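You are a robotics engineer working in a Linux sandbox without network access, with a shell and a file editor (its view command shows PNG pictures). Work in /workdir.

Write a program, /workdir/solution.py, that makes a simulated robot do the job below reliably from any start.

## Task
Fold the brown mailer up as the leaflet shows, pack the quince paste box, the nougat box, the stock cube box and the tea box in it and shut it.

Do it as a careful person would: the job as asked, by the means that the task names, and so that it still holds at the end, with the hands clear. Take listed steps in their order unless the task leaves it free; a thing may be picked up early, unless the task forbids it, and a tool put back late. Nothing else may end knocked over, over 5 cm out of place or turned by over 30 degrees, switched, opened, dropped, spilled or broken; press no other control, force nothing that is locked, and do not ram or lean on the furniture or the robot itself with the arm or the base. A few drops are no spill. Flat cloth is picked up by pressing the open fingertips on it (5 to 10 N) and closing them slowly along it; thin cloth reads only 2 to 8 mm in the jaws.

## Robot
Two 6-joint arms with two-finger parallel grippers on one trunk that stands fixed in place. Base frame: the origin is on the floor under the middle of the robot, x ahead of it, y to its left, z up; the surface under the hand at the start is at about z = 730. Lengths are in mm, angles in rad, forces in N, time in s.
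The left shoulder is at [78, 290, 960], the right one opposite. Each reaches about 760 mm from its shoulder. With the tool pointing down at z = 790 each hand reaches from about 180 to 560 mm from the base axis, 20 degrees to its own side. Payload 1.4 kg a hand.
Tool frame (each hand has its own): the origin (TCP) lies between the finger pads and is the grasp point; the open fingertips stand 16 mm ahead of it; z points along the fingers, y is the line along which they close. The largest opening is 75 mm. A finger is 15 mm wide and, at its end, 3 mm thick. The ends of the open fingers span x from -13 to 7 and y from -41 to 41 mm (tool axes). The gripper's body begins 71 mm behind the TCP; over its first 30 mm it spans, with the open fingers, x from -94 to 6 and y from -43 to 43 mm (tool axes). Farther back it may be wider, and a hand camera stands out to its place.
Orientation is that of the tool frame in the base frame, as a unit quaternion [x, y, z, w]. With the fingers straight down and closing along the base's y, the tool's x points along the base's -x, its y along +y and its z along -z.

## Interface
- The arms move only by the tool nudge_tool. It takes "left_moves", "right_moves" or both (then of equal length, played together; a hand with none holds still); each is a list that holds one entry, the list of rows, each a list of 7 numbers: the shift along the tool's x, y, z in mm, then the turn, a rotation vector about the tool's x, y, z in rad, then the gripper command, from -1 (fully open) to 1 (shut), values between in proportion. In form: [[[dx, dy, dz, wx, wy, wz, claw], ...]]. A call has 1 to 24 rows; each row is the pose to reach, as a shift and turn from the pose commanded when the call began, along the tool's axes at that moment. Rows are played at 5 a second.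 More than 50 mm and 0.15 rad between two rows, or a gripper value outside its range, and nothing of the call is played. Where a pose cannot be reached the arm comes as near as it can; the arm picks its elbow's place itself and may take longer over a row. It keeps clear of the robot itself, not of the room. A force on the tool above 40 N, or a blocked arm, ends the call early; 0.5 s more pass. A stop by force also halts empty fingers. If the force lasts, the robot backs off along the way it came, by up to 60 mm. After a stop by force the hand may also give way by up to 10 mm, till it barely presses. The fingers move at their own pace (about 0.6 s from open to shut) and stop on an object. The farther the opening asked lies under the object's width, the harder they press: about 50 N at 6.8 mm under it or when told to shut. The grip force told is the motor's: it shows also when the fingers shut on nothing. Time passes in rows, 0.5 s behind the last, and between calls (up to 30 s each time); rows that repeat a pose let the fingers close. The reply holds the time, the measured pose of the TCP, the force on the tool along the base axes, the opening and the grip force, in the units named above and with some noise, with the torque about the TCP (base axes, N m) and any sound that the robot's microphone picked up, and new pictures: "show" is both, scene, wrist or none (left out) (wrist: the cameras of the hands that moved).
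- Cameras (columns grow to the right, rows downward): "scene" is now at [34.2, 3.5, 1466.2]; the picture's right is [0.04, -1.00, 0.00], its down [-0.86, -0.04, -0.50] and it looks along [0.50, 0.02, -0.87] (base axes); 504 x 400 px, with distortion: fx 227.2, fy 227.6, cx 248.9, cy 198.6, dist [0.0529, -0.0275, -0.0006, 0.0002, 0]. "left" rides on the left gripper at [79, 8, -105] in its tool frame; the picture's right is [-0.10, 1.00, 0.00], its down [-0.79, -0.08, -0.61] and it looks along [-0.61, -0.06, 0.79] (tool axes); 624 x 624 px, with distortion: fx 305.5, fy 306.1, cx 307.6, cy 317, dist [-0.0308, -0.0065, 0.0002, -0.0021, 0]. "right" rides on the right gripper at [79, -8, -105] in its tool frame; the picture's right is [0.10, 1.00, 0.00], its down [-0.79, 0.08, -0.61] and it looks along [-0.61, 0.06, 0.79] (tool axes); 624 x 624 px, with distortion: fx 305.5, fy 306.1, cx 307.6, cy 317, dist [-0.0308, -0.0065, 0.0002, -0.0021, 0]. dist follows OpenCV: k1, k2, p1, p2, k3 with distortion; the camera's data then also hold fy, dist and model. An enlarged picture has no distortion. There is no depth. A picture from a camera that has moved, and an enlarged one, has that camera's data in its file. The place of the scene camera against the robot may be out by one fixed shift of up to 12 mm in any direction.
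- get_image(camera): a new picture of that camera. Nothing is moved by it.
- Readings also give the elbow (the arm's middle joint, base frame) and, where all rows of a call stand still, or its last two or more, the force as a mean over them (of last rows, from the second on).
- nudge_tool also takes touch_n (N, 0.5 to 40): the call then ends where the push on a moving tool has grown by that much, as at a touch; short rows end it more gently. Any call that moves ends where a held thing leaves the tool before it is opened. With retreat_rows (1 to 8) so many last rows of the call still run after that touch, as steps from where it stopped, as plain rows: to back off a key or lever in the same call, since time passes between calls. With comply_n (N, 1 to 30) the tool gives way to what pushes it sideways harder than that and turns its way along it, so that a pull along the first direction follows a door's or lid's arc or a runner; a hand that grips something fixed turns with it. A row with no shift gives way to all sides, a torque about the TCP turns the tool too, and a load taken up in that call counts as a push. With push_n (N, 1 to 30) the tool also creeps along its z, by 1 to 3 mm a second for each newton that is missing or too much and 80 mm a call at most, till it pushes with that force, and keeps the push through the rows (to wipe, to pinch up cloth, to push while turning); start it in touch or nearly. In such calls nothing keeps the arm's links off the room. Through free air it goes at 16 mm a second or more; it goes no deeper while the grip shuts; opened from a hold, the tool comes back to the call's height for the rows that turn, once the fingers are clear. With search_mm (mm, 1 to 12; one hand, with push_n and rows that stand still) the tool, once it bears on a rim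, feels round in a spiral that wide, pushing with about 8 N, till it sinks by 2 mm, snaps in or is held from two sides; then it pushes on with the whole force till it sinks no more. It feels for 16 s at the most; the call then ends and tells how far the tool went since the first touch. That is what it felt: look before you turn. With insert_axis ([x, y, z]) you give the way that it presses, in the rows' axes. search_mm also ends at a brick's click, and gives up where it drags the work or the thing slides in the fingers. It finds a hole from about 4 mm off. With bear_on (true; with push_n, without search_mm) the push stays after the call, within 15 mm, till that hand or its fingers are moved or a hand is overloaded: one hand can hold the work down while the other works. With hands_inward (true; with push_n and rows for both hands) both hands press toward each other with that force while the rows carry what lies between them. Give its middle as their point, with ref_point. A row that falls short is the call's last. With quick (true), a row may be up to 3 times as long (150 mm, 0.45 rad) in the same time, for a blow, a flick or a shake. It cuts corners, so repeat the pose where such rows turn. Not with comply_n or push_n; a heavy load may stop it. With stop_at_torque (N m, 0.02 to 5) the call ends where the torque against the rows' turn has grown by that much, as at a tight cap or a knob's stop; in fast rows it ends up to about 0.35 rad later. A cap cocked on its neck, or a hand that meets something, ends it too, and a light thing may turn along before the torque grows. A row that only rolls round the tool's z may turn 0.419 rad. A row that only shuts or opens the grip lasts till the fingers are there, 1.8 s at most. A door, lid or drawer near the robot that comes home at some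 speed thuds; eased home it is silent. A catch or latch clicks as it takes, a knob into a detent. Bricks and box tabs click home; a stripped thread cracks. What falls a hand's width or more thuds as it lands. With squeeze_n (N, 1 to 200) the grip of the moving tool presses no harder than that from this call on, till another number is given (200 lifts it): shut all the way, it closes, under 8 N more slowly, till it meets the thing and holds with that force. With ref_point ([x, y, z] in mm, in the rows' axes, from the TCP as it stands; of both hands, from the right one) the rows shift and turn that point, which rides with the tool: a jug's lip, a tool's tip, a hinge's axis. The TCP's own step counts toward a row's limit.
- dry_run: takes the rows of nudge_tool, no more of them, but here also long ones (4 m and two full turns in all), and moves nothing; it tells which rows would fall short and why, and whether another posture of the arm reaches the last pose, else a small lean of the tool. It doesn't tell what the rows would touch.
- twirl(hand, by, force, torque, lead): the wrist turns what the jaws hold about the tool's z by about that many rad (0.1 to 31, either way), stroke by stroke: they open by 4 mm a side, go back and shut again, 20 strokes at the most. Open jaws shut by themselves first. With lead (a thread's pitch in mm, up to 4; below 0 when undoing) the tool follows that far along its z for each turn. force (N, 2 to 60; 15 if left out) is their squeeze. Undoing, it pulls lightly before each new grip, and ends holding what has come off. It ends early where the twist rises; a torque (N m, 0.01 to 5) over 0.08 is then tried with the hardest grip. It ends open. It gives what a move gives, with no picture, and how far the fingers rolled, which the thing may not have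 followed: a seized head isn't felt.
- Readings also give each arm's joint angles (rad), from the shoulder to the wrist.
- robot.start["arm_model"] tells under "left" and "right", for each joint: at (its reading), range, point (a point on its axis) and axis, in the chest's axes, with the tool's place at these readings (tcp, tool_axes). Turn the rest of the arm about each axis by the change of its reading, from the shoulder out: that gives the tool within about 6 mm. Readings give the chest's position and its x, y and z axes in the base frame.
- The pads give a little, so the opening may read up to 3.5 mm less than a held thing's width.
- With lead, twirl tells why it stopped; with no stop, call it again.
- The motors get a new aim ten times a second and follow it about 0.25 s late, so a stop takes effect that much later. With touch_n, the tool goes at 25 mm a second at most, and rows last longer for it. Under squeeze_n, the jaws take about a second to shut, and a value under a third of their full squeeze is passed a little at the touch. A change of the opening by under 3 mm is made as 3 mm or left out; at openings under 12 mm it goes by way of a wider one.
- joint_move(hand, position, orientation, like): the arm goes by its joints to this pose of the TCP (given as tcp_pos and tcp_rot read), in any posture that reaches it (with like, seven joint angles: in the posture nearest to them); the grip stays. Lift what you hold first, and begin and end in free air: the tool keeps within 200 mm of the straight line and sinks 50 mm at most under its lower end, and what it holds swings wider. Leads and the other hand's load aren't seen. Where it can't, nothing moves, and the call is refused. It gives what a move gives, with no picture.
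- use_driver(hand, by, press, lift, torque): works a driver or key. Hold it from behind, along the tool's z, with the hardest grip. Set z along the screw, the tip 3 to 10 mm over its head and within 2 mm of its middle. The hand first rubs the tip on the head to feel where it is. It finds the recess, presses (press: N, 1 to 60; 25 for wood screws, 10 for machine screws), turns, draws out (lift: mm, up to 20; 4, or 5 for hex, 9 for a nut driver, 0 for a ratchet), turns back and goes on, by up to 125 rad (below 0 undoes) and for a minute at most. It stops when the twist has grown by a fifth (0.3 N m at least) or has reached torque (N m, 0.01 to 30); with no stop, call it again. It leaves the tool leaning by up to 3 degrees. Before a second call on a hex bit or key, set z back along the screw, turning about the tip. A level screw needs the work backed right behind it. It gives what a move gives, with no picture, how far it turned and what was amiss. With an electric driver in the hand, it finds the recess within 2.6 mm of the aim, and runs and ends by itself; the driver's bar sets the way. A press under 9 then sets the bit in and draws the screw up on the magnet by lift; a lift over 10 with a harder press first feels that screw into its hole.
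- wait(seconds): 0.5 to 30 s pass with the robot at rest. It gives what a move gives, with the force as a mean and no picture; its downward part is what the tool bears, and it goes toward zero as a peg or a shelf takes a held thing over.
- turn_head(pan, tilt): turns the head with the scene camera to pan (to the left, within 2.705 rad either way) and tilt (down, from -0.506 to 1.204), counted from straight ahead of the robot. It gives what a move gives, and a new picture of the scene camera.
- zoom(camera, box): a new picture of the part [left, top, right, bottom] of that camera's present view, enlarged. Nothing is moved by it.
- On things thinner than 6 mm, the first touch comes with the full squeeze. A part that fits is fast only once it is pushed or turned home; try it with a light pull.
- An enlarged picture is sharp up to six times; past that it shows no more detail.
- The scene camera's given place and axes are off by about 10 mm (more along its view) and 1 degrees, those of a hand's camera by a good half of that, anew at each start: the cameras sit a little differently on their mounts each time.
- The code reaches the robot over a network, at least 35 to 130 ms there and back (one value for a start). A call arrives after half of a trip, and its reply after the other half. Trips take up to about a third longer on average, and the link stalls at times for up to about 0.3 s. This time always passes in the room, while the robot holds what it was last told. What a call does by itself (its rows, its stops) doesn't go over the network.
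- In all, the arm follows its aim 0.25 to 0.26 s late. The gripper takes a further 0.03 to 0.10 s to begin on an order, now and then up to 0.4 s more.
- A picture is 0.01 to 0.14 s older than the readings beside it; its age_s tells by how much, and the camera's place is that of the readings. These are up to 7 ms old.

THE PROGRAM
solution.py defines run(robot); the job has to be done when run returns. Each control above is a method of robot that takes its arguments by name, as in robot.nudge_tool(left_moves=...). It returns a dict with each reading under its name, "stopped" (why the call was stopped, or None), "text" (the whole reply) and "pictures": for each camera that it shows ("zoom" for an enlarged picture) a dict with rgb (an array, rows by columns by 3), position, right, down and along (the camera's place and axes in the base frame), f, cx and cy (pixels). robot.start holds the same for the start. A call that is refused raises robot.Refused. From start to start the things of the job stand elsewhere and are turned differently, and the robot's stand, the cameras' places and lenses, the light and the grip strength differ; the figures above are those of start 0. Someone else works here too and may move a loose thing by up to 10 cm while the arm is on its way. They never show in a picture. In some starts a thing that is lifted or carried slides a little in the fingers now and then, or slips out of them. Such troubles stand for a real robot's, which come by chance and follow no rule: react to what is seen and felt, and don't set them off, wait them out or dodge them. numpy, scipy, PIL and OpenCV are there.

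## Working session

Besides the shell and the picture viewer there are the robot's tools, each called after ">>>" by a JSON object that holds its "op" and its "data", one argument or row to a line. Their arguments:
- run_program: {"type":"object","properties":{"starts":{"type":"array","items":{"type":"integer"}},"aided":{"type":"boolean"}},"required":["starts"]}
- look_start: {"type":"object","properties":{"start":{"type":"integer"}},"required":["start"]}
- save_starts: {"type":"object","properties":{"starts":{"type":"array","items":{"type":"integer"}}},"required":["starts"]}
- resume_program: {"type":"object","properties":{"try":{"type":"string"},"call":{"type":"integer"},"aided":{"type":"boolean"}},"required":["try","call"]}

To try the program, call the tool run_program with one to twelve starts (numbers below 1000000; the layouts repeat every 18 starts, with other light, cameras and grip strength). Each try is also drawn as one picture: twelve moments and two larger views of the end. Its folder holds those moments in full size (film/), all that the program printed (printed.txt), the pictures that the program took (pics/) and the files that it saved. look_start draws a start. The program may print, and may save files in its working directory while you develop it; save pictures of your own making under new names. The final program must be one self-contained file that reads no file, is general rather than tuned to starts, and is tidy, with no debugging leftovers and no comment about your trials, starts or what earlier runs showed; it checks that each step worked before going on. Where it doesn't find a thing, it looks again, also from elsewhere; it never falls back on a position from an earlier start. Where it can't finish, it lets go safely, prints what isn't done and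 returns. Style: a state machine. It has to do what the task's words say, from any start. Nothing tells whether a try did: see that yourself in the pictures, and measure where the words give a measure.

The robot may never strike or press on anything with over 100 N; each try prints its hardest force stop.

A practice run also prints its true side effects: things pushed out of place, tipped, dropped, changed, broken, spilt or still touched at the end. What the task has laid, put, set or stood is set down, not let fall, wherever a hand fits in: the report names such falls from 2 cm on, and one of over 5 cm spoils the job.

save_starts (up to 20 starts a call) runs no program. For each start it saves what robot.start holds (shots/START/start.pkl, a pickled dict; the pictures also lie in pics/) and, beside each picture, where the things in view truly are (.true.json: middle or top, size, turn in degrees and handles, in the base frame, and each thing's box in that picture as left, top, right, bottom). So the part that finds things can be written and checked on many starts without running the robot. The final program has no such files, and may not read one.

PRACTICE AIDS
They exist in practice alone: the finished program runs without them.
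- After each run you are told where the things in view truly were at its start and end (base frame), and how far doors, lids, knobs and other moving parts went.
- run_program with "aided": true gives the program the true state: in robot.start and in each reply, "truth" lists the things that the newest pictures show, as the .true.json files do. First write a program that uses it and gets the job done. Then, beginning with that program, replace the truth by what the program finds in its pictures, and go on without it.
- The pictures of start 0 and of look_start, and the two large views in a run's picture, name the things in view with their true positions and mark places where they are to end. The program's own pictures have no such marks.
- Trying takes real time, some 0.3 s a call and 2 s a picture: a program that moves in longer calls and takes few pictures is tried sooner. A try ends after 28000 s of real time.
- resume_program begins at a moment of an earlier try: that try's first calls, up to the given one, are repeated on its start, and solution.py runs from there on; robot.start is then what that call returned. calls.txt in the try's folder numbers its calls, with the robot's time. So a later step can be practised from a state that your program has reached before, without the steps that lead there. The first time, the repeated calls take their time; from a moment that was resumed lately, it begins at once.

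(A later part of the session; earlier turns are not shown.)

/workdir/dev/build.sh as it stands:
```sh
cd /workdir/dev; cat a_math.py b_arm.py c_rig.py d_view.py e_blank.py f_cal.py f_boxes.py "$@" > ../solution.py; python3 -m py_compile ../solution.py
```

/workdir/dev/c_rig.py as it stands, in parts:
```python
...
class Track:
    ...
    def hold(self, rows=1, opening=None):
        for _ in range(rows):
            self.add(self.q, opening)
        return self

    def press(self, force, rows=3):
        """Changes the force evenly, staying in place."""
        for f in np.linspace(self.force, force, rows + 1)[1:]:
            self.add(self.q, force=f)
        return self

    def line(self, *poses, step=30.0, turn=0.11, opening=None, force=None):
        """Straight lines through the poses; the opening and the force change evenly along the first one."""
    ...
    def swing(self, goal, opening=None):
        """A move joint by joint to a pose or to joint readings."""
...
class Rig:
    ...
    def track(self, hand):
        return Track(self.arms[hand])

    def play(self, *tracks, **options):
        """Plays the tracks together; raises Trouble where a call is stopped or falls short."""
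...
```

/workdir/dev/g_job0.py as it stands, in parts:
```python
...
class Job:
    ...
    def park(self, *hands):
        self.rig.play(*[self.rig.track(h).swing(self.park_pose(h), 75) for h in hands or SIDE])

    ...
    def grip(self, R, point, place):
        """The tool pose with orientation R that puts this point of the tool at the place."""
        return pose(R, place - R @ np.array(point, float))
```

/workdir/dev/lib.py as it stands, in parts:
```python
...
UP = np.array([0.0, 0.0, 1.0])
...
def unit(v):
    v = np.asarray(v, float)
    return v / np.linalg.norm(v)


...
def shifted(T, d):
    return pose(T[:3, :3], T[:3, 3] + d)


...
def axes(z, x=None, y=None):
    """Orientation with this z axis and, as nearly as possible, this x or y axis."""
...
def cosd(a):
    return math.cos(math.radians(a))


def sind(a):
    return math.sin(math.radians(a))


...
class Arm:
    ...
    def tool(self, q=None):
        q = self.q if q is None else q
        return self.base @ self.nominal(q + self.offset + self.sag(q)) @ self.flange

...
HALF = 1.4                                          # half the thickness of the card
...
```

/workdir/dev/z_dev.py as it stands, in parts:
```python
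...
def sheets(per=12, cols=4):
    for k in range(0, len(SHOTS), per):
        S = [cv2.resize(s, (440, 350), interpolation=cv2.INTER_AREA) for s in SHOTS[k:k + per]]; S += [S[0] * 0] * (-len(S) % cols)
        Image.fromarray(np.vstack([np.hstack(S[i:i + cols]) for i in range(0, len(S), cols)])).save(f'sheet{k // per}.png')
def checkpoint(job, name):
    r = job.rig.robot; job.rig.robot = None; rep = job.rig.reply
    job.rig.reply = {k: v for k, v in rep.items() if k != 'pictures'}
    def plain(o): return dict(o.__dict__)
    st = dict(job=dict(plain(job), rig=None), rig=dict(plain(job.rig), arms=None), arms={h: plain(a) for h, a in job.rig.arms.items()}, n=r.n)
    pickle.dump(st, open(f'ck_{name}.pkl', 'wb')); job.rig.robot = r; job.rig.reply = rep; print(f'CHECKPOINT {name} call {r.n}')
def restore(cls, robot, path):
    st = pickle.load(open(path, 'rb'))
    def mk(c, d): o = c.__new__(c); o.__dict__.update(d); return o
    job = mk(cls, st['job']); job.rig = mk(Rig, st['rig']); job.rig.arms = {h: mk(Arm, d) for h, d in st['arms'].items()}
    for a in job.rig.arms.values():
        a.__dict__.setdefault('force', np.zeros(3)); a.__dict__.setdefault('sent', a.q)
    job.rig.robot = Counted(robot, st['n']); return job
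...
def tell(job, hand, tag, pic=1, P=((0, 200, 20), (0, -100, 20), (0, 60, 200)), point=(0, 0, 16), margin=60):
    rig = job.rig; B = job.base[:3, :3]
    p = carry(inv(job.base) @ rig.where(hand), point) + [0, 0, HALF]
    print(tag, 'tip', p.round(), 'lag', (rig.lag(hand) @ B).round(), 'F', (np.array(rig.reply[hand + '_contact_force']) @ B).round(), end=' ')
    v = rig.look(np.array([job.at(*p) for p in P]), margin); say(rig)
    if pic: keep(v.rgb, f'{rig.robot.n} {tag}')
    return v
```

>>> {"op": "resume_program", "data": {
  "try": "028_start11",
  "call": 65,
  "aided": true
}}

```text
start 11: the program crashed; ended at 165 s after 3 calls; force stops 1, the hardest at 40 N; side effects: ob box is still touched; ob box flap is still touched; picture: runs/029_start11/film.png
truly, at the start (base frame, mm): brown mailer middle [392.0, 9.0, 731.0], turned -80.0 degrees; quince paste box middle [584.0, 423.0, 739.0], turned 153.0 degrees; brown mailer inside top [396.0, 10.0, 733.0], turned -80.0 degrees; nougat box middle [426.0, -305.0, 739.0], turned -129.0 degrees; stock cube box middle [591.0, 259.0, 739.0], turned -99.0 degrees; tea box middle [580.0, -180.0, 739.0], turned -139.0 degrees; brown mailer left inner wall middle [360.0, 197.0, 731.0], turned to 0.0 degrees (shut 90.0, open 0.0); brown mailer left wall top middle [365.0, 166.0, 731.0], turned to 0.0 degrees (shut 90.0, open 0.0); brown mailer left outer wall middle [370.0, 135.0, 731.0], turned to -0.0 degrees (shut 90.0, open 0.0); brown mailer left front ear middle [289.0, 113.0, 731.0], turned to -0.0 degrees (shut 90.0, open 0.0); brown mailer left back ear middle [454.0, 142.0, 731.0], turned to 0.0 degrees (shut 90.0, open 0.0); brown mailer right front ear middle [330.0, -123.0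, 731.0], turned to -0.0 degrees (shut 90.0, open 0.0); brown mailer front wall middle [309.0, -5.0, 731.0], turned to 0.0 degrees (shut 90.0, open 0.0); brown mailer right outer wall middle [414.0, -116.0, 731.0], turned to -0.0 degrees (shut 90.0, open 0.0); brown mailer left lid wing middle [541.0, 145.0, 731.0], turned to 0.0 degrees (shut 90.0, open 0.0); brown mailer right wall top middle [419.0, -147.0, 731.0], turned to 0.0 degrees (shut 90.0, open 0.0)
truly, at the end (base frame, mm): brown mailer middle [381.0, 80.0, 731.0], turned -175.0 degrees; quince paste box middle [462.0, 429.0, 739.0], turned -180.0 degrees; brown mailer inside top [381.0, 76.0, 733.0], turned -175.0 degrees; nougat box middle [328.0, -437.0, 739.0], turned 180.0 degrees; stock cube box middle [323.0, 429.0, 739.0], turned 180.0 degrees; tea box middle [472.0, -438.0, 739.0], turned -180.0 degrees; brown mailer tuck flap middle [401.0, -150.0, 796.0], turned to -0.3 degrees (shut 90.0, open 0.0); brown mailer lid middle [395.0, -81.0, 758.0], turned to 28.7 degrees (shut 90.0, open 0.0); brown mailer front wall middle [373.0, 165.0, 732.0], turned to 0.4 degrees (shut 90.0, open 0.0); brown mailer back wall middle [388.0, -4.0, 731.0], turned to 0.0 degrees (shut 90.0, open 0.0); brown mailer right lid wing middle [287.0, -91.0, 758.0], turned to 0.1 degrees (shut 90.0, open 0.0); brown mailer left lid wing middle [502.0, -72.0, 758.0], turned to 0.0 degrees (shut 90.0, open 0.0); brown mailer left outer wall middle [507.0, 92.0, 732.0], turned to 0.4 degrees (shut 90.0, open 0.0); brown mailer right outer wall middle [254.0, 69.0, 732.0], turned to 0.5 degrees (shut 90.0, open 0.0); brown mailer left front ear middle [493.0, 174.0, 732.0], turned to 0.4 degrees (shut 90.0, open 0.0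); brown mailer right front ear middle [254.0, 153.0, 732.0], turned to 0.2 degrees (shut 90.0, open 0.0)
truly, parts that move: brown mailer left inner wall turns from 90 (shut) to 0 (open) degrees: 0 at the start, 0 to 0 on the way, 0 at the end; brown mailer left wall top turns from 90 (shut) to 0 (open) degrees: 0 at the start, 0 to 0 on the way, -0 at the end; brown mailer left outer wall turns from 90 (shut) to 0 (open) degrees: -0 at the start, -0 to 0.4 on the way, 0.4 at the end; brown mailer left front ear turns from 90 (shut) to 0 (open) degrees: -0 at the start, -0 to 0.4 on the way, 0.4 at the end; brown mailer left back ear turns from 90 (shut) to 0 (open) degrees: 0 at the start, 0 to 0 on the way, 0 at the end; brown mailer right front ear turns from 90 (shut) to 0 (open) degrees: -0 at the start, -0 to 0.2 on the way, 0.2 at the end; brown mailer front wall turns from 90 (shut) to 0 (open) degrees: 0 at the start, 0 to 0.4 on the way, 0.4 at the end; brown mailer right outer wall turns from 90 (shut) to 0 (open) degrees: -0 at the start, -0 to 0.5 on the way, 0.5 at the end
v200 tip [  2. 198.  14.] lag [ 2. -2.  5.] F [-1.  2. -2.] [67]  [380.0, 75.0, 731.0] -176.0 0 lid=25
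   <68> stops so far: 1, the hardest at 40 N | stopped in row 3 (left hand): the force on the tool passed its limit at 40 N (the readings are from after the stop); the commanded pose is now the measured one
Traceback (most recent call last):
  File "solution.py", line 834, in run
    rig.play(rig.track('right').line(start(v, w), step=15, force=way(0, -1, 1.5)).hold(1)); tell(job, 'right', f'v{v}')
    ~~~~~~~~^^^^^^^^^^^^^^^^^^^^^^^^^^^^^^^^^^^^^^^^^^^^^^^^^^^^^^^^^^^^^^^^^^^^^^^^^^^^^^
  File "solution.py", line 347, in play
    raise Trouble(f"a move was cut short: {self.reply['stopped'] or short[0]}")
<run_path>.Trouble: a move was cut short: stopped in row 3 (left hand): the force on the tool passed its limit at 40 N (the readings are from after the stop); the commanded pose is now the measured one
```

View /workdir/runs/029_start11/sheet0.png

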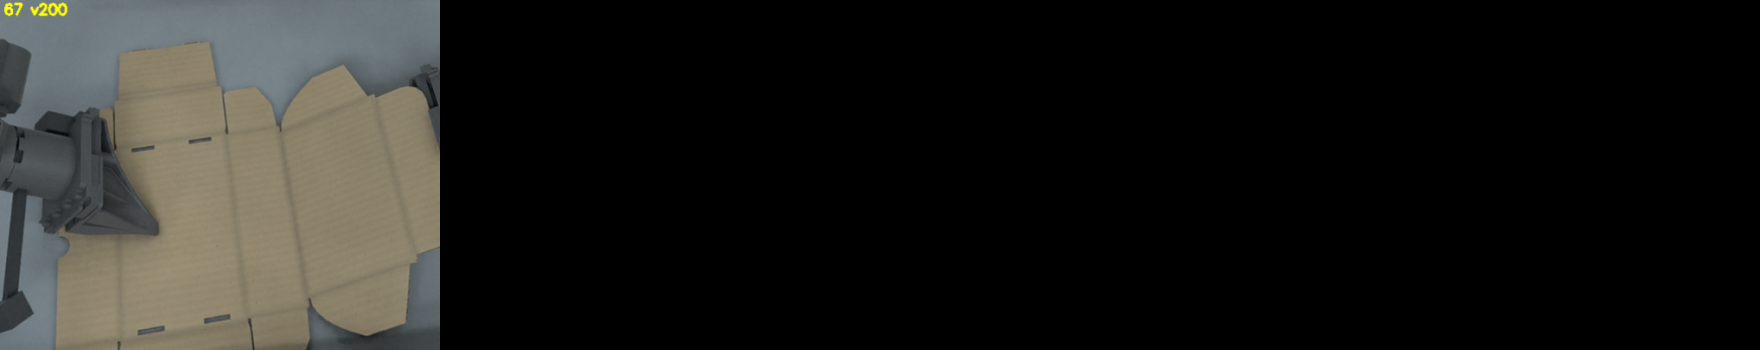

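```bash
cd /workdir/dev; cat > y_prim.py <<'EOF'
def pin(job, hand, u, v, azimuth, pitch, xdir, N, H=0):
    rig, at, way = job.rig, job.at, job.way
    R = axes(way(cosd(azimuth) * cosd(pitch), sind(azimuth) * cosd(pitch), -sind(pitch)), x=way(*xdir))
    P = lambda w: job.grip(R, (0, 0, 16), at(u, v, w))
    rig.play(rig.track(hand).swing(P(70), 0).line(P(12), step=15).hold(1).line(P(4), step=3).press(way(H * cosd(azimuth), H * sind(azimuth), -N)).hold(1))
def unpin(job, hand, back=(0, 0, 70)):
    rig = job.rig; T = rig.arms[hand].tool()
    rig.play(rig.track(hand).press((0, 0, 0)).line(shifted(T, UP * 10), shifted(T, job.way(*back))))
def pry(job, hand, e, out, xdir, radius, H, V, angles, a=80, W=50):
    rig, at, way = job.rig, job.at, job.way; out = np.array(out, float)
    R = axes(way(*(-out * cosd(a)), -sind(a)), x=way(*xdir)); low = -np.sign(R[2, 1]); pt = (0, low * W / 2, 16)
    tip = lambda d, w: job.grip(R, pt, at(*(e + out * d), w + 3 * cosd(a)))
    rig.play(rig.track(hand).swing(tip(10, 50), W).line(tip(6, 7), step=12).line(tip(6, 1), step=3).hold(1).line(tip(-9, 1), step=3).hold(1))
    rig.play(rig.track(hand).line(tip(-4, 1), force=way(*(-out * 4), -1)).press(way(*(-out * H), -1), 3).hold(1))
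    view = [(*e, 0), (*(e - out * 100), 30)]
    tell(job, hand, 'load', 0, view, pt)
    arc = lambda th, sink=5: tip((radius - sink) * cosd(th) - radius, 1 + (radius - sink) * sind(th))
    for th in angles:
        f = V * min(1, th / 14)
        rig.play(rig.track(hand).line(arc(th), step=3, force=way(*(-out * (H * cosd(th) + f * sind(th))), f * cosd(th) - H * sind(th))))
        tell(job, hand, f'pry{th}', th == angles[-1], view, pt)
    rig.play(rig.track(hand).press((0, 0, 0), 3).line(arc(th, -15), tip(20, radius), tip(20, 90), step=10)); tell(job, hand, 'rel', 1, view, pt)
EOF
cat > x18.py <<'EOF'
def run(robot):
    job = restore(Job, robot, '/workdir/runs/025_start11/ck_side.pkl'); rig = job.rig
    try:
        pin(job, 'right', 30, 0, -90, 50, (1, 0, 0), 24, 6)
        pry(job, 'left', (30, -112.9), (0, -1), (1, 0, 0), 56.4, 14, 4.5, (5, 10, 15, 25, 35, 45))
        unpin(job, 'right'); job.park()
        pin(job, 'left', 0, 165, 90, 50, (1, 0, 0), 24, 6)
        pry(job, 'right', (0, 274.6), (0, 1), (1, 0, 0), 51.3, 14, 4.5, (5, 10, 15, 25, 35, 45))
        unpin(job, 'left')
        checkpoint(job, 'pried')
    finally:
        sheets()
EOF
sh build.sh g_job0.py z_dev.py y_prim.py x18.py
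```

```text
(no output)
```

>>> {"op": "resume_program", "data": {
  "try": "025_start11",
  "call": 43,
  "aided": true
}}

```text
start 11: the program ran to its end; ended at 190 s after 43 calls; force stops 0; side effects: none; picture: runs/030_start11/film.png
truly, at the start (base frame, mm): brown mailer middle [392.0, 9.0, 731.0], turned -80.0 degrees; quince paste box middle [584.0, 423.0, 739.0], turned 153.0 degrees; brown mailer inside top [396.0, 10.0, 733.0], turned -80.0 degrees; nougat box middle [426.0, -305.0, 739.0], turned -129.0 degrees; stock cube box middle [591.0, 259.0, 739.0], turned -99.0 degrees; tea box middle [580.0, -180.0, 739.0], turned -139.0 degrees; brown mailer left inner wall middle [360.0, 197.0, 731.0], turned to 0.0 degrees (shut 90.0, open 0.0); brown mailer left wall top middle [365.0, 166.0, 731.0], turned to 0.0 degrees (shut 90.0, open 0.0); brown mailer left outer wall middle [370.0, 135.0, 731.0], turned to -0.0 degrees (shut 90.0, open 0.0); brown mailer left front ear middle [289.0, 113.0, 731.0], turned to -0.0 degrees (shut 90.0, open 0.0); brown mailer left back ear middle [454.0, 142.0, 731.0], turned to 0.0 degrees (shut 90.0, open 0.0); brown mailer right front ear middle [330.0, -123.0, 731.0], turned to -0.0 degrees (shut 90.0, open 0.0); brown mailer front wall middle [309.0, -5.0, 731.0], turned to 0.0 degrees (shut 90.0, open 0.0); brown mailer right outer wall middle [414.0, -116.0, 731.0], turned to -0.0 degrees (shut 90.0, open 0.0); brown mailer left lid wing middle [541.0, 145.0, 731.0], turned to 0.0 degrees (shut 90.0, open 0.0); brown mailer right wall top middle [419.0, -147.0, 731.0], turned to 0.0 degrees (shut 90.0, open 0.0)
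truly, at the end (base frame, mm): brown mailer middle [381.0, 75.0, 732.0], turned -176.0 degrees; quince paste box middle [462.0, 429.0, 739.0], turned -180.0 degrees; brown mailer inside top [381.0, 71.0, 733.0], turned -176.0 degrees; nougat box middle [328.0, -437.0, 739.0], turned 180.0 degrees; stock cube box middle [323.0, 429.0, 739.0], turned 180.0 degrees; tea box middle [472.0, -438.0, 739.0], turned -180.0 degrees; brown mailer lid middle [393.0, -93.0, 731.0], turned to 0.0 degrees (shut 90.0, open 0.0); brown mailer back wall middle [387.0, -10.0, 732.0], turned to -0.0 degrees (shut 90.0, open 0.0); brown mailer tuck flap middle [399.0, -173.0, 732.0], turned to 0.1 degrees (shut 90.0, open 0.0); brown mailer right lid wing middle [285.0, -102.0, 732.0], turned to 0.1 degrees (shut 90.0, open 0.0); brown mailer left lid wing middle [501.0, -86.0, 732.0], turned to 0.1 degrees (shut 90.0, open 0.0); brown mailer right back ear middle [267.0, -17.0, 732.0], turned to 0.1 degrees (shut 90.0, open 0.0); brown mailer left back ear middle [506.0, 0.0, 732.0], turned to 0.1 degrees (shut 90.0, open 0.0); brown mailer right outer wall middle [254.0, 66.0, 732.0], turned to 0.0 degrees (shut 90.0, open 0.0); brown mailer left outer wall middle [507.0, 84.0, 732.0], turned to 0.0 degrees (shut 90.0, open 0.0); brown mailer right wall top middle [222.0, 63.0, 732.0], turned to -0.0 degrees (shut 90.0, open 0.0)
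truly, parts that move: brown mailer left inner wall turns from 90 (shut) to 0 (open) degrees: 0 at the start, 0 to 0 on the way, 0 at the end; brown mailer left wall top turns from 90 (shut) to 0 (open) degrees: 0 at the start, 0 to 0 on the way, 0 at the end; brown mailer left outer wall turns from 90 (shut) to 0 (open) degrees: -0 at the start, -0 to -0 on the way, 0 at the end; brown mailer left front ear turns from 90 (shut) to 0 (open) degrees: -0 at the start, -0 to -0 on the way, 0 at the end; brown mailer left back ear turns from 90 (shut) to 0 (open) degrees: 0 at the start, 0 to 0.1 on the way, 0.1 at the end; brown mailer right front ear turns from 90 (shut) to 0 (open) degrees: -0 at the start, -0 to -0 on the way, 0 at the end; brown mailer front wall turns from 90 (shut) to 0 (open) degrees: 0 at the start, 0 to 22.5 on the way, 4.7 at the end; brown mailer right outer wall turns from 90 (shut) to 0 (open) degrees: -0 at the start, -0 to 0.1 on the way, 0 at the end
load tip [  29. -107.    3.] lag [-1.  2.  1.] F [  4. -13.  -1.] [49]  [381.0, 75.0, 731.0] -176.0 0 
pry5 tip [  29. -106.    5.] lag [-1.  2. -1.] F [ -2. -12.  -4.] [51]  [381.0, 75.0, 731.0] -176.0 0 front=1
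pry10 tip [  29. -106.    9.] lag [-1.  1. -2.] F [  0. -13.  -3.] [53]  [381.0, 75.0, 731.0] -176.0 0 front=6
pry15 tip [  29. -106.   13.] lag [-1.  1. -2.] F [  0. -14.  -4.] [55]  [381.0, 75.0, 731.0] -176.0 0 front=9
pry25 tip [  30. -104.   18.] lag [-0. -1. -5.] F [ -0. -12.  -3.] [57]  [381.0, 75.0, 731.0] -176.0 0 front=15
pry35 tip [  29. -104.   21.] lag [ -0.  -5. -11.] F [ -1. -15.  -3.] [59]  [381.0, 75.0, 731.0] -176.0 0 front=18
pry45 tip [  30. -102.   25.] lag [ -0.  -9. -14.] F [ -1. -13.  -3.] [61]  [381.0, 75.0, 731.0] -176.0 0 front=22
rel tip [  31. -135.   91.] lag [ 1. -2. -0.] F [-2.  3. -2.] [63]  [381.0, 75.0, 731.0] -176.0 0 front=5
load tip [ -2. 266.   3.] lag [-2. -5.  1.] F [ 1. 13.  0.] [71]  [381.0, 75.0, 732.0] -176.0 0 
pry5 tip [ -2. 266.   3.] lag [-2. -4. -2.] F [-2. 13. -3.] [73]  [381.0, 75.0, 732.0] -176.0 0 
pry10 tip [ -2. 265.   8.] lag [-2. -4. -1.] F [-1. 13. -1.] [75]  [381.0, 75.0, 732.0] -176.0 0 tuck=6
pry15 tip [ -2. 265.  10.] lag [-2. -3. -4.] F [ 0. 14. -3.] [77]  [381.0, 75.0, 732.0] -176.0 0 tuck=8
pry25 tip [ -2. 264.  14.] lag [-2. -1. -8.] F [ 0. 15. -2.] [79]  [381.0, 75.0, 732.0] -176.0 0 tuck=12
pry35 tip [  3. 198.  27.] lag [  3. -59.   3.] F [ 3.  0. -2.] [81]  [381.0, 75.0, 732.0] -176.0 0 
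pry45 tip [ -0. 197.  31.] lag [  0. -54.   0.] F [ 2.  0. -0.] [83]  [381.0, 75.0, 732.0] -176.0 0 
rel tip [  2. 294.  89.] lag [ 2. -1. -2.] F [ 0.  0. -1.] [85]  [381.0, 75.0, 732.0] -176.0 0 
CHECKPOINT pried call 86
```

```bash
cd /workdir/dev; cat >> y_prim.py <<'EOF'
def lift_lid(job, hand, xdir, H=10, a=80, W=50, top=105):
    rig, at, way = job.rig, job.at, job.way
    R = axes(way(0, -cosd(a), -sind(a)), x=way(*xdir)); low = -np.sign(R[2, 1]); pt = (0, low * W / 2, 16)
    tip = lambda v, w: job.grip(R, pt, at(0, v, w + 3 * cosd(a)))
    t = rig.track(hand).swing(tip(285, 50), W).line(tip(281, 7), step=12).line(tip(281, 1), step=3).hold(1).line(tip(266, 1), step=3).hold(1)
    t.line(tip(271, 1), force=way(0, -4, -1)).press(way(0, -H, -1), 2).hold(1)
    for h in np.arange(7, top + 1, 7):
        v = 271 - h * h / 330; c = unit([v - 85, h])
        t.line(tip(v, h), force=way(0, -H * c[0] - 1.5 * c[1], 1.5 * c[0] - H * c[1]))
    rig.play(t); tell(job, hand, 'top', 1, point=pt)
    rig.play(rig.track(hand).press((0, 0, 0), 3).line(tip(275, top + 5), tip(330, top + 5), step=10)); tell(job, hand, 'rel', 1, point=pt)
EOF
cat > x18.py <<'EOF'
def run(robot):
    job = restore(Job, robot, '/workdir/runs/025_start11/ck_side.pkl'); rig = job.rig
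    try:
        at, way = job.at, job.way
        pin(job, 'left', 0, -35, 90, 40, (1, 0, 0), 20, 4)
        lift_lid(job, 'right', (1, 0, 0))
        def polar(th, r, p=None):
            p = np.clip(th - 35, 28, 75) if p is None else p
            return job.grip(axes(way(0, -cosd(p), -sind(p)), x=way(1, 0, 0)), (0, 0, 16), at(0, 56.5 + r * cosd(th), HALF + r * sind(th)))
        rig.play(rig.track('right').line(polar(10, 240), opening=0).line(polar(1.5, 230), polar(2, 172), step=12).hold(1)); tell(job, 'right', 'in')
        checkpoint(job, 'under')
        for th, r in ((15, 170), (30, 168), (45, 160), (60, 135), (75, 110), (90, 100), (105, 100), (120, 100), (130, 100)):
            rig.play(rig.track('right').line(polar(th, r), step=12, force=300 / r * way(0, -sind(th), cosd(th))).hold(1)); tell(job, 'right', f'th{th}', th in (30, 60, 90, 130))
        unpin(job, 'left', (0, -170, 40)); job.park('left')
        for th in (140, 150, 157):
            rig.play(rig.track('right').line(polar(th, r), step=12, force=300 / r * way(0, -sind(th), cosd(th))).hold(1)); tell(job, 'right', f'th{th}', th == 157)
        for th, f in ((145, 2), (130, 1), (110, .5), (90, 0), (70, 0)):
            rig.play(rig.track('right').line(polar(th, r), step=12, force=f * way(0, -sind(th), cosd(th))).hold(1)); tell(job, 'right', f'th{th}', th in (130, 70))
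        checkpoint(job, 'back')
    finally:
        sheets()
EOF
sh build.sh g_job0.py z_dev.py y_prim.py x18.py
```

```text
(no output)
```

>>> {"op": "resume_program", "data": {
  "try": "025_start11",
  "call": 43,
  "aided": true
}}

```text
start 11: the program ran to its end; ended at 185 s after 45 calls; force stops 0; side effects: none; picture: runs/031_start11/film.png
truly, at the start (base frame, mm): brown mailer middle [392.0, 9.0, 731.0], turned -80.0 degrees; quince paste box middle [584.0, 423.0, 739.0], turned 153.0 degrees; brown mailer inside top [396.0, 10.0, 733.0], turned -80.0 degrees; nougat box middle [426.0, -305.0, 739.0], turned -129.0 degrees; stock cube box middle [591.0, 259.0, 739.0], turned -99.0 degrees; tea box middle [580.0, -180.0, 739.0], turned -139.0 degrees; brown mailer left inner wall middle [360.0, 197.0, 731.0], turned to 0.0 degrees (shut 90.0, open 0.0); brown mailer left wall top middle [365.0, 166.0, 731.0], turned to 0.0 degrees (shut 90.0, open 0.0); brown mailer left outer wall middle [370.0, 135.0, 731.0], turned to -0.0 degrees (shut 90.0, open 0.0); brown mailer left front ear middle [289.0, 113.0, 731.0], turned to -0.0 degrees (shut 90.0, open 0.0); brown mailer left back ear middle [454.0, 142.0, 731.0], turned to 0.0 degrees (shut 90.0, open 0.0); brown mailer right front ear middle [330.0, -123.0, 731.0], turned to -0.0 degrees (shut 90.0, open 0.0); brown mailer front wall middle [309.0, -5.0, 731.0], turned to 0.0 degrees (shut 90.0, open 0.0); brown mailer right outer wall middle [414.0, -116.0, 731.0], turned to -0.0 degrees (shut 90.0, open 0.0); brown mailer left lid wing middle [541.0, 145.0, 731.0], turned to 0.0 degrees (shut 90.0, open 0.0); brown mailer right wall top middle [419.0, -147.0,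 731.0], turned to 0.0 degrees (shut 90.0, open 0.0)
truly, at the end (base frame, mm): brown mailer middle [379.0, 77.0, 731.0], turned -176.0 degrees; quince paste box middle [462.0, 429.0, 739.0], turned -180.0 degrees; brown mailer inside top [379.0, 73.0, 733.0], turned -176.0 degrees; stock cube box middle [323.0, 429.0, 739.0], turned 180.0 degrees; brown mailer lid middle [384.0, 17.0, 842.0], turned to 18.0 degrees (shut 90.0, open 0.0); brown mailer back wall middle [384.0, 15.0, 760.0], turned to 78.9 degrees (shut 90.0, open 0.0); brown mailer tuck flap middle [383.0, 27.0, 921.0], turned to 1.2 degrees (shut 90.0, open 0.0); brown mailer left lid wing middle [491.0, 25.0, 843.0], turned to 0.2 degrees (shut 90.0, open 0.0); brown mailer right lid wing middle [276.0, 9.0, 843.0], turned to 0.3 degrees (shut 90.0, open 0.0); brown mailer left back ear middle [503.0, 24.0, 758.0], turned to -1.2 degrees (shut 90.0, open 0.0); brown mailer right back ear middle [264.0, 6.0, 758.0], turned to -1.2 degrees (shut 90.0, open 0.0); brown mailer left outer wall middle [506.0, 87.0, 732.0], turned to 0.0 degrees (shut 90.0, open 0.0); brown mailer right outer wall middle [252.0, 68.0, 732.0], turned to 0.0 degrees (shut 90.0, open 0.0); brown mailer left wall top middle [538.0, 89.0, 732.0], turned to 0.0 degrees (shut 90.0, open 0.0); brown mailer front wall middle [373.0, 162.0, 732.0], turned to 0.4 degrees (shut 90.0, open 0.0); brown mailer right wall top middle [221.0, 66.0, 732.0], turned to -0.0 degrees (shut 90.0, open 0.0)
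truly, parts that move: brown mailer left inner wall turns from 90 (shut) to 0 (open) degrees: 0 at the start, 0 to 0 on the way, 0 at the end; brown mailer left wall top turns from 90 (shut) to 0 (open) degrees: 0 at the start, 0 to 0 on the way, 0 at the end; brown mailer left outer wall turns from 90 (shut) to 0 (open) degrees: -0 at the start, -0 to -0 on the way, 0 at the end; brown mailer left front ear turns from 90 (shut) to 0 (open) degrees: -0 at the start, -0 to 0.1 on the way, 0.1 at the end; brown mailer left back ear turns from 90 (shut) to 0 (open) degrees: 0 at the start, -4.8 to 0 on the way, -1.2 at the end; brown mailer right front ear turns from 90 (shut) to 0 (open) degrees: -0 at the start, -0 to -0 on the way, 0 at the end; brown mailer front wall turns from 90 (shut) to 0 (open) degrees: 0 at the start, 0 to 0.4 on the way, 0.4 at the end; brown mailer right outer wall turns from 90 (shut) to 0 (open) degrees: -0 at the start, -0 to 0.1 on the way, 0 at the end
top tip [ -0. 239. 101.] lag [-0.  1. -5.] F [1. 8. 2.] [48]  [381.0, 75.0, 731.0] -176.0 0 back=8 lid=24 tuck=6
rel tip [  1. 334. 110.] lag [ 1.  3. -1.] F [0. 0. 0.] [50]  [381.0, 75.0, 731.0] -176.0 0 
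in tip [  2. 233.   4.] lag [ 2.  5. -3.] F [-2.  3. -2.] [52]  [381.0, 75.0, 731.0] -176.0 0 back=2 lid=11
CHECKPOINT under call 52
th15 tip [  1. 221.  48.] lag [1. 0. 2.] F [-1.  2. -2.] [54]  [381.0, 75.0, 731.0] -176.0 0 back=9 lid=17 tuck=2
th30 tip [ -0. 203.  85.] lag [-0.  1. -1.] F [-2.  2. -3.] [56]  [381.0, 75.0, 731.0] -176.0 0 back=15 lid=23 tuck=4
th45 tip [  0. 171. 117.] lag [0. 1. 3.] F [-1.  4.  1.] [58]  [381.0, 75.0, 731.0] -176.0 0 back=28 lid=27 tuck=1
th60 tip [ -1. 123. 121.] lag [-1. -1.  3.] F [-2.  2. -1.] [60]  [381.0, 75.0, 731.0] -176.0 0 back=39 lid=38
th75 tip [ -0.  82. 112.] lag [-0. -3.  4.] F [-1.  2. -1.] [62]  [381.0, 75.0, 731.0] -176.0 0 back=61 lid=34
th90 tip [ -2.  50. 109.] lag [-2. -6.  7.] F [1. 3. 0.] [64]  [381.0, 75.0, 731.0] -176.0 0 back=80 lid=31
th105 tip [ -1.  23. 102.] lag [-1. -7.  4.] F [2. 3. 3.] [66]  [381.0, 75.0, 731.0] -176.0 0 back=96 lid=30
th120 tip [-2. -1. 90.] lag [-2. -7.  2.] F [2. 3. 0.] [68]  [381.0, 75.0, 731.0] -176.0 0 back=111 lid=29
th130 tip [ -2. -16.  78.] lag [-1. -8.  0.] F [4. 3. 2.] [70]  [381.0, 75.0, 731.0] -176.0 0 back=121 lid=29
th140 tip [ -2. -27.  66.] lag [-2. -6.  1.] F [2. 3. 2.] [74]  [381.0, 76.0, 731.0] -176.0 0 back=130 lid=27
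th150 tip [ -2. -35.  53.] lag [-2. -5.  2.] F [3. 4. 2.] [76]  [381.0, 77.0, 731.0] -176.0 0 back=136 Lbe=-2 lid=32 Rbe=-2
th157 tip [ -2. -38.  46.] lag [-2. -2.  5.] F [2. 4. 3.] [78]  [381.0, 77.0, 731.0] -176.0 0 back=138 Lbe=-5 lid=37 Rbe=-5
th145 tip [ -2. -32.  58.] lag [-2. -6. -1.] F [-2. -1.  2.] [80]  [380.0, 76.0, 731.0] -176.0 0 back=137 Lbe=-5 lid=27 Rbe=-5
th130 tip [ -0. -12.  77.] lag [-0. -4. -2.] F [-3. -3. -0.] [82]  [380.0, 76.0, 731.0] -176.0 0 back=124 lid=23
th110 tip [ 3. 22. 93.] lag [ 2. -0. -2.] F [-5. -4.  1.] [84]  [379.0, 77.0, 731.0] -176.0 0 back=104 lid=21
th90 tip [ 1. 58. 97.] lag [ 1.  2. -4.] F [-3. -3. -1.] [86]  [379.0, 77.0, 731.0] -176.0 0 back=83 lid=18
th70 tip [-0. 91. 95.] lag [-0.  0. -1.] F [2. 0. 2.] [88]  [379.0, 77.0, 731.0] -176.0 0 back=79 lid=18
CHECKPOINT back call 88
```

View /workdir/runs/031_start11/sheet0.png

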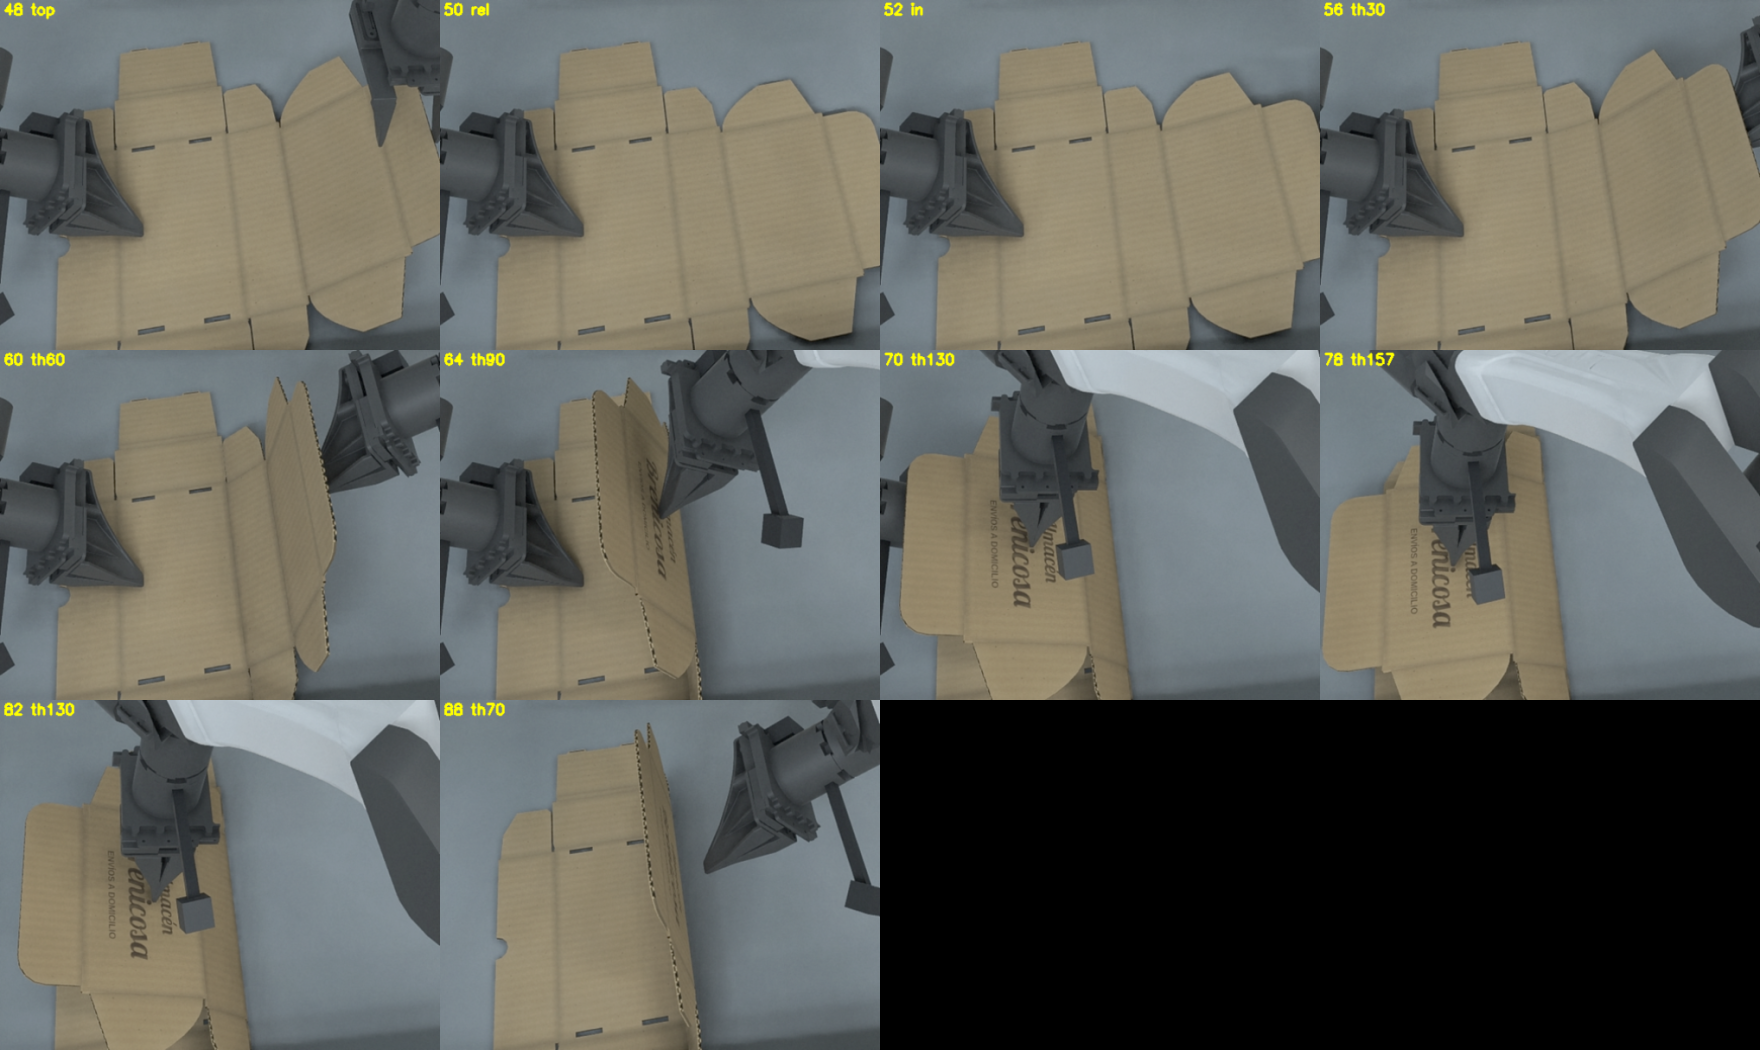

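```bash
cd /workdir/dev; cat > x18.py <<'EOF'
def run(robot):
    job = restore(Job, robot, '/workdir/runs/031_start11/ck_under.pkl'); rig = job.rig
    try:
        at, way = job.at, job.way
        def polar(th, r, p=None):
            p = np.clip(th - 30, 28, 70) if p is None else p
            return job.grip(axes(way(-0.25 * cosd(p), -cosd(p), -sind(p)), x=way(1, 0, 0)), (0, 0, 16), at(0, 56.5 + r * cosd(th), HALF + r * sind(th)))
        for th, r, p in ((15, 170, 18), (28, 160, 10), (33, 120, 10), (38, 85, 12), (44, 60, 16), (50, 46, 20), (70, 46, 35), (90, 46, 50), (110, 46, 65), (128, 46, 70)):
            rig.play(rig.track('right').line(polar(th, r, p), step=12, force=min(300 / r, 6) * way(0, -sind(th), cosd(th))).hold(1)); tell(job, 'right', f'th{th}', th in (33, 50, 128))
        unpin(job, 'left', (0, -170, 40)); job.park('left')
        for th, f in ((135, 8), (142, 11), (148, 14)):
            rig.play(rig.track('right').line(polar(th, r), step=12, force=f * way(0, -sind(th + 10), cosd(th + 10))).hold(1)); tell(job, 'right', f'th{th}', th == 148)
        for th, f in ((135, 5), (120, 2), (100, 0), (80, 0), (60, 0)):
            rig.play(rig.track('right').line(polar(th, r, 60), step=12, force=f * way(0, -sind(th), cosd(th))).hold(1)); tell(job, 'right', f'th{th}', th in (60,))
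        rig.play(rig.track('right').line(polar(45, 130, 60), polar(65, 290, 80)))
        checkpoint(job, 'back')
    finally:
        sheets()
EOF
sh build.sh g_job0.py z_dev.py y_prim.py x18.py
```

```text
(no output)
```

>>> {"op": "resume_program", "data": {
  "try": "031_start11",
  "call": 52,
  "aided": true
}}

```text
start 11: the program ran to its end; ended at 187 s after 39 calls; force stops 0; side effects: none; picture: runs/032_start11/film.png
truly, at the start (base frame, mm): brown mailer middle [392.0, 9.0, 731.0], turned -80.0 degrees; quince paste box middle [584.0, 423.0, 739.0], turned 153.0 degrees; brown mailer inside top [396.0, 10.0, 733.0], turned -80.0 degrees; nougat box middle [426.0, -305.0, 739.0], turned -129.0 degrees; stock cube box middle [591.0, 259.0, 739.0], turned -99.0 degrees; tea box middle [580.0, -180.0, 739.0], turned -139.0 degrees; brown mailer left inner wall middle [360.0, 197.0, 731.0], turned to 0.0 degrees (shut 90.0, open 0.0); brown mailer left wall top middle [365.0, 166.0, 731.0], turned to 0.0 degrees (shut 90.0, open 0.0); brown mailer left outer wall middle [370.0, 135.0, 731.0], turned to -0.0 degrees (shut 90.0, open 0.0); brown mailer left front ear middle [289.0, 113.0, 731.0], turned to -0.0 degrees (shut 90.0, open 0.0); brown mailer left back ear middle [454.0, 142.0, 731.0], turned to 0.0 degrees (shut 90.0, open 0.0); brown mailer right front ear middle [330.0, -123.0, 731.0], turned to -0.0 degrees (shut 90.0, open 0.0); brown mailer front wall middle [309.0, -5.0, 731.0], turned to 0.0 degrees (shut 90.0, open 0.0); brown mailer right outer wall middle [414.0, -116.0, 731.0], turned to -0.0 degrees (shut 90.0, open 0.0); brown mailer left lid wing middle [541.0, 145.0, 731.0], turned to 0.0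 degrees (shut 90.0, open 0.0); brown mailer right wall top middle [419.0, -147.0, 731.0], turned to 0.0 degrees (shut 90.0, open 0.0)
truly, at the end (base frame, mm): brown mailer middle [379.0, 73.0, 732.0], turned -176.0 degrees; quince paste box middle [462.0, 429.0, 739.0], turned -180.0 degrees; brown mailer inside top [379.0, 69.0, 733.0], turned -176.0 degrees; nougat box middle [328.0, -437.0, 739.0], turned 180.0 degrees; stock cube box middle [323.0, 429.0, 739.0], turned 180.0 degrees; tea box middle [472.0, -438.0, 739.0], turned -180.0 degrees; brown mailer tuck flap middle [384.0, 2.0, 882.0], turned to -1.1 degrees (shut 90.0, open 0.0); brown mailer lid middle [385.0, -21.0, 806.0], turned to 84.2 degrees (shut 90.0, open 0.0); brown mailer left lid wing middle [493.0, -14.0, 807.0], turned to -1.4 degrees (shut 90.0, open 0.0); brown mailer right lid wing middle [278.0, -28.0, 807.0], turned to -1.4 degrees (shut 90.0, open 0.0); brown mailer back wall middle [384.0, -10.0, 742.0], turned to 22.3 degrees (shut 90.0, open 0.0); brown mailer left back ear middle [504.0, -1.0, 742.0], turned to 0.0 degrees (shut 90.0, open 0.0); brown mailer right back ear middle [265.0, -16.0, 742.0], turned to 0.1 degrees (shut 90.0, open 0.0); brown mailer left outer wall middle [506.0, 81.0, 732.0], turned to 0.0 degrees (shut 90.0, open 0.0); brown mailer right outer wall middle [252.0, 65.0, 732.0], turned to -0.0 degrees (shut 90.0, open 0.0); brown mailer left wall top middle [538.0, 83.0, 732.0], turned to -0.0 degrees (shut 90.0, open 0.0)
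truly, parts that move: brown mailer left inner wall turns from 90 (shut) to 0 (open) degrees: 0 at the start, 0 to 0 on the way, 0 at the end; brown mailer left wall top turns from 90 (shut) to 0 (open) degrees: 0 at the start, 0 to 0 on the way, -0 at the end; brown mailer left outer wall turns from 90 (shut) to 0 (open) degrees: -0 at the start, -0 to 0.1 on the way, 0 at the end; brown mailer left front ear turns from 90 (shut) to 0 (open) degrees: -0 at the start, -0 to -0 on the way, 0 at the end; brown mailer left back ear turns from 90 (shut) to 0 (open) degrees: 0 at the start, 0 to 0 on the way, 0 at the end; brown mailer right front ear turns from 90 (shut) to 0 (open) degrees: -0 at the start, -0 to -0 on the way, 0 at the end; brown mailer front wall turns from 90 (shut) to 0 (open) degrees: 0 at the start, 0 to 0.4 on the way, 0.1 at the end; brown mailer right outer wall turns from 90 (shut) to 0 (open) degrees: -0 at the start, -0 to 0.2 on the way, -0 at the end
th15 tip [ -1. 220.  48.] lag [-1. -0.  3.] F [-1.  0. -3.] [54]  [381.0, 75.0, 731.0] -176.0 0 back=8 lid=16 tuck=2
th28 tip [ -1. 203.  77.] lag [-1.  5. -0.] F [-1.  3.  0.] [56]  [381.0, 75.0, 731.0] -176.0 0 back=13 lid=22 tuck=1
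th33 tip [  2. 157.  69.] lag [ 2. -0.  2.] F [-1.  3.  0.] [58]  [381.0, 75.0, 731.0] -176.0 0 back=11 lid=43
th38 tip [ -3. 125.  66.] lag [-3.  2. 12.] F [1. 4. 2.] [60]  [381.0, 75.0, 731.0] -176.0 0 back=13 lid=65
th44 tip [-3. 97. 61.] lag [-3. -2. 17.] F [ 1.  4. -0.] [62]  [381.0, 75.0, 731.0] -176.0 0 back=9 lid=102
th50 tip [-3. 79. 57.] lag [-3. -6. 19.] F [ 0.  4. -1.] [64]  [381.0, 75.0, 731.0] -176.0 0 back=9 lid=122
th70 tip [-3. 58. 64.] lag [ -3. -13.  19.] F [ 1.  2. -0.] [66]  [381.0, 75.0, 731.0] -176.0 0 back=8 lid=130
th90 tip [-3. 41. 63.] lag [ -3. -15.  15.] F [-0.  3. -0.] [68]  [381.0, 75.0, 731.0] -176.0 0 back=13 lid=136
th110 tip [-3. 24. 57.] lag [ -3. -16.  12.] F [2. 4. 4.] [70]  [381.0, 75.0, 731.0] -176.0 0 back=24 Lwing=-3 lid=137 Rwing=-3
th128 tip [-4. 12. 47.] lag [ -4. -15.   9.] F [2. 4. 4.] [72]  [381.0, 75.0, 731.0] -176.0 0 back=38 Lwing=-4 lid=138 Rwing=-4
th135 tip [-3.  6. 41.] lag [ -3. -17.   7.] F [0. 1. 4.] [76]  [380.0, 76.0, 731.0] -176.0 0 back=45 Lwing=-5 lid=138 Rwing=-5
th142 tip [-3.  1. 29.] lag [ -3. -19.  -1.] F [0. 1. 4.] [78]  [380.0, 76.0, 731.0] -176.0 0 back=56 Lwing=-6 lid=138 Rwing=-6
th148 tip [-3.  0. 25.] lag [ -2. -17.  -1.] F [-0.  1. 10.] [80]  [380.0, 76.0, 731.0] -176.0 0 back=59 Lwing=-7 lid=139 Rwing=-7 tuck=-5
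th135 tip [-3.  7. 40.] lag [ -3. -16.   6.] F [-2. -1.  1.] [82]  [379.0, 75.0, 731.0] -176.0 0 back=49 Lwing=-6 lid=137 Rwing=-6
th120 tip [-2. 19. 52.] lag [ -2. -13.  10.] F [-2. -2.  1.] [84]  [379.0, 75.0, 731.0] -176.0 0 back=37 Lwing=-4 lid=135 Rwing=-4
th100 tip [-1. 43. 55.] lag [-1. -5.  8.] F [-2. -1.  1.] [86]  [379.0, 73.0, 731.0] -176.0 0 back=31 Lwing=-2 lid=133 Rwing=-2
th80 tip [-2. 58. 53.] lag [-2. -6.  6.] F [-2. -1.  1.] [88]  [379.0, 73.0, 731.0] -176.0 0 back=27 Lwing=-1 lid=131 Rwing=-1
th60 tip [-3. 75. 48.] lag [-3. -4.  7.] F [-2. -1.  3.] [90]  [379.0, 73.0, 736.0] -176.0 4 back=23 Lwing=-1 lid=131 Rwing=-1
CHECKPOINT back call 91
```

```bash
cd /workdir/dev; cat >> y_prim.py <<'EOF'
def lift_base(job, hand, xdir, H=10, V=2, a=80, W=50, top=70, u=35):
    rig, at, way = job.rig, job.at, job.way
    R = axes(way(0, cosd(a), -sind(a)), x=way(*xdir)); low = -np.sign(R[2, 1]); pt = (0, low * W / 2, 16)
    tip = lambda v, w: job.grip(R, pt, at(u, v, w + 3 * cosd(a)))
    t = rig.track(hand).swing(tip(-123, 50), W).line(tip(-119, 7), step=12).line(tip(-119, 1), step=3).hold(1).line(tip(-104, 1), step=3).hold(1)
    t.line(tip(-109, 1), force=way(0, 4, -1)).press(way(0, H, -1), 2).hold(1)
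    arc = lambda th, r=165: tip(56.5 - r * cosd(th), 1 + r * sind(th))
    for th in np.arange(2.5, top + 1, 2.5):
        f = V * min(1, th / 15)
        t.line(arc(th), force=way(0, H * cosd(th) + f * sind(th), f * cosd(th) - H * sind(th)))
        if th % 10 == 0: rig.play(t); tell(job, hand, f'lift{th}', th in (30, 70), point=pt); t = rig.track(hand)
    rig.play(rig.track(hand).line(arc(top - 15), force=way(0, 5 * cosd(top - 15), -5 * sind(top - 15)), step=10).line(arc(top - 30, 170), force=(0, 0, 0), step=10).line(arc(top - 30, 240))); tell(job, hand, 'rel', 1, point=pt)
EOF
cat > x18.py <<'EOF'
def run(robot):
    job = restore(Job, robot, '/workdir/runs/025_start11/ck_side.pkl'); rig = job.rig
    try:
        at, way = job.at, job.way
        pin(job, 'right', 35, 78, -90, 45, (1, 0, 0), 20, 4)
        lift_base(job, 'left', (1, 0, 0))
        unpin(job, 'right', (0, 120, 150)); job.park('right'); tell(job, 'right', 'free')
        checkpoint(job, 'vee')
        def P(th, p):
            return job.grip(axes(way(0, cosd(p), -sind(p)), x=way(1, 0, 0)), (0, 0, 16), at(0, 56.5 - 90 * cosd(th), 3 + 90 * sind(th)))
        rig.play(rig.track('left').line(shifted(P(60, 80), UP * 90), opening=0).line(P(55, 80)))
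        for th, p in ((35, 75), (20, 60), (10, 50), (1, 40)):
            rig.play(rig.track('left').line(P(th, p), step=8).hold(1)); tell(job, 'left', f'tip{th}', th in (20, 1))
        rig.play(rig.track('left').press(way(0, 4, -18)).hold(1))
        def polar(th, r, p=None):
            p = np.clip(th - 30, 28, 70) if p is None else p
            return job.grip(axes(way(-0.25 * cosd(p), -cosd(p), -sind(p)), x=way(1, 0, 0)), (0, 0, 16), at(0, 56.5 + r * cosd(th), HALF + r * sind(th)))
        rig.play(rig.track('right').swing(polar(12, 240, 25), 0).line(polar(8, 140, 24), polar(16, 50, 22), step=15).hold(1)); tell(job, 'right', 'in')
        r = 46
        for th, p in ((35, 20), (50, 22), (70, 35), (90, 50), (110, 65), (124, 70)):
            rig.play(rig.track('right').line(polar(th, r, p), step=6, force=5 * way(0, -sind(th), cosd(th))).hold(1)); tell(job, 'right', f'th{th}', th in (50, 124))
        unpin(job, 'left', (0, -170, 40)); job.park('left')
        for th, f in ((130, 6), (136, 9), (140, 13)):
            rig.play(rig.track('right').line(polar(th, r), step=12, force=f * way(0, -sind(th + 10), cosd(th + 10))).hold(1)); tell(job, 'right', f'th{th}', th == 140)
        for th, f in ((120, 2), (100, 0), (60, 0)):
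            rig.play(rig.track('right').line(polar(th, r, 55 if th > 70 else 40), step=12, force=f * way(0, -sind(th), cosd(th))).hold(1)); tell(job, 'right', f'th{th}', th in (60,))
        rig.play(rig.track('right').line(polar(45, 130, 60), polar(65, 290, 80)))
        checkpoint(job, 'back')
    finally:
        sheets()
EOF
sh build.sh g_job0.py z_dev.py y_prim.py x18.py
```

```text
(no output)
```

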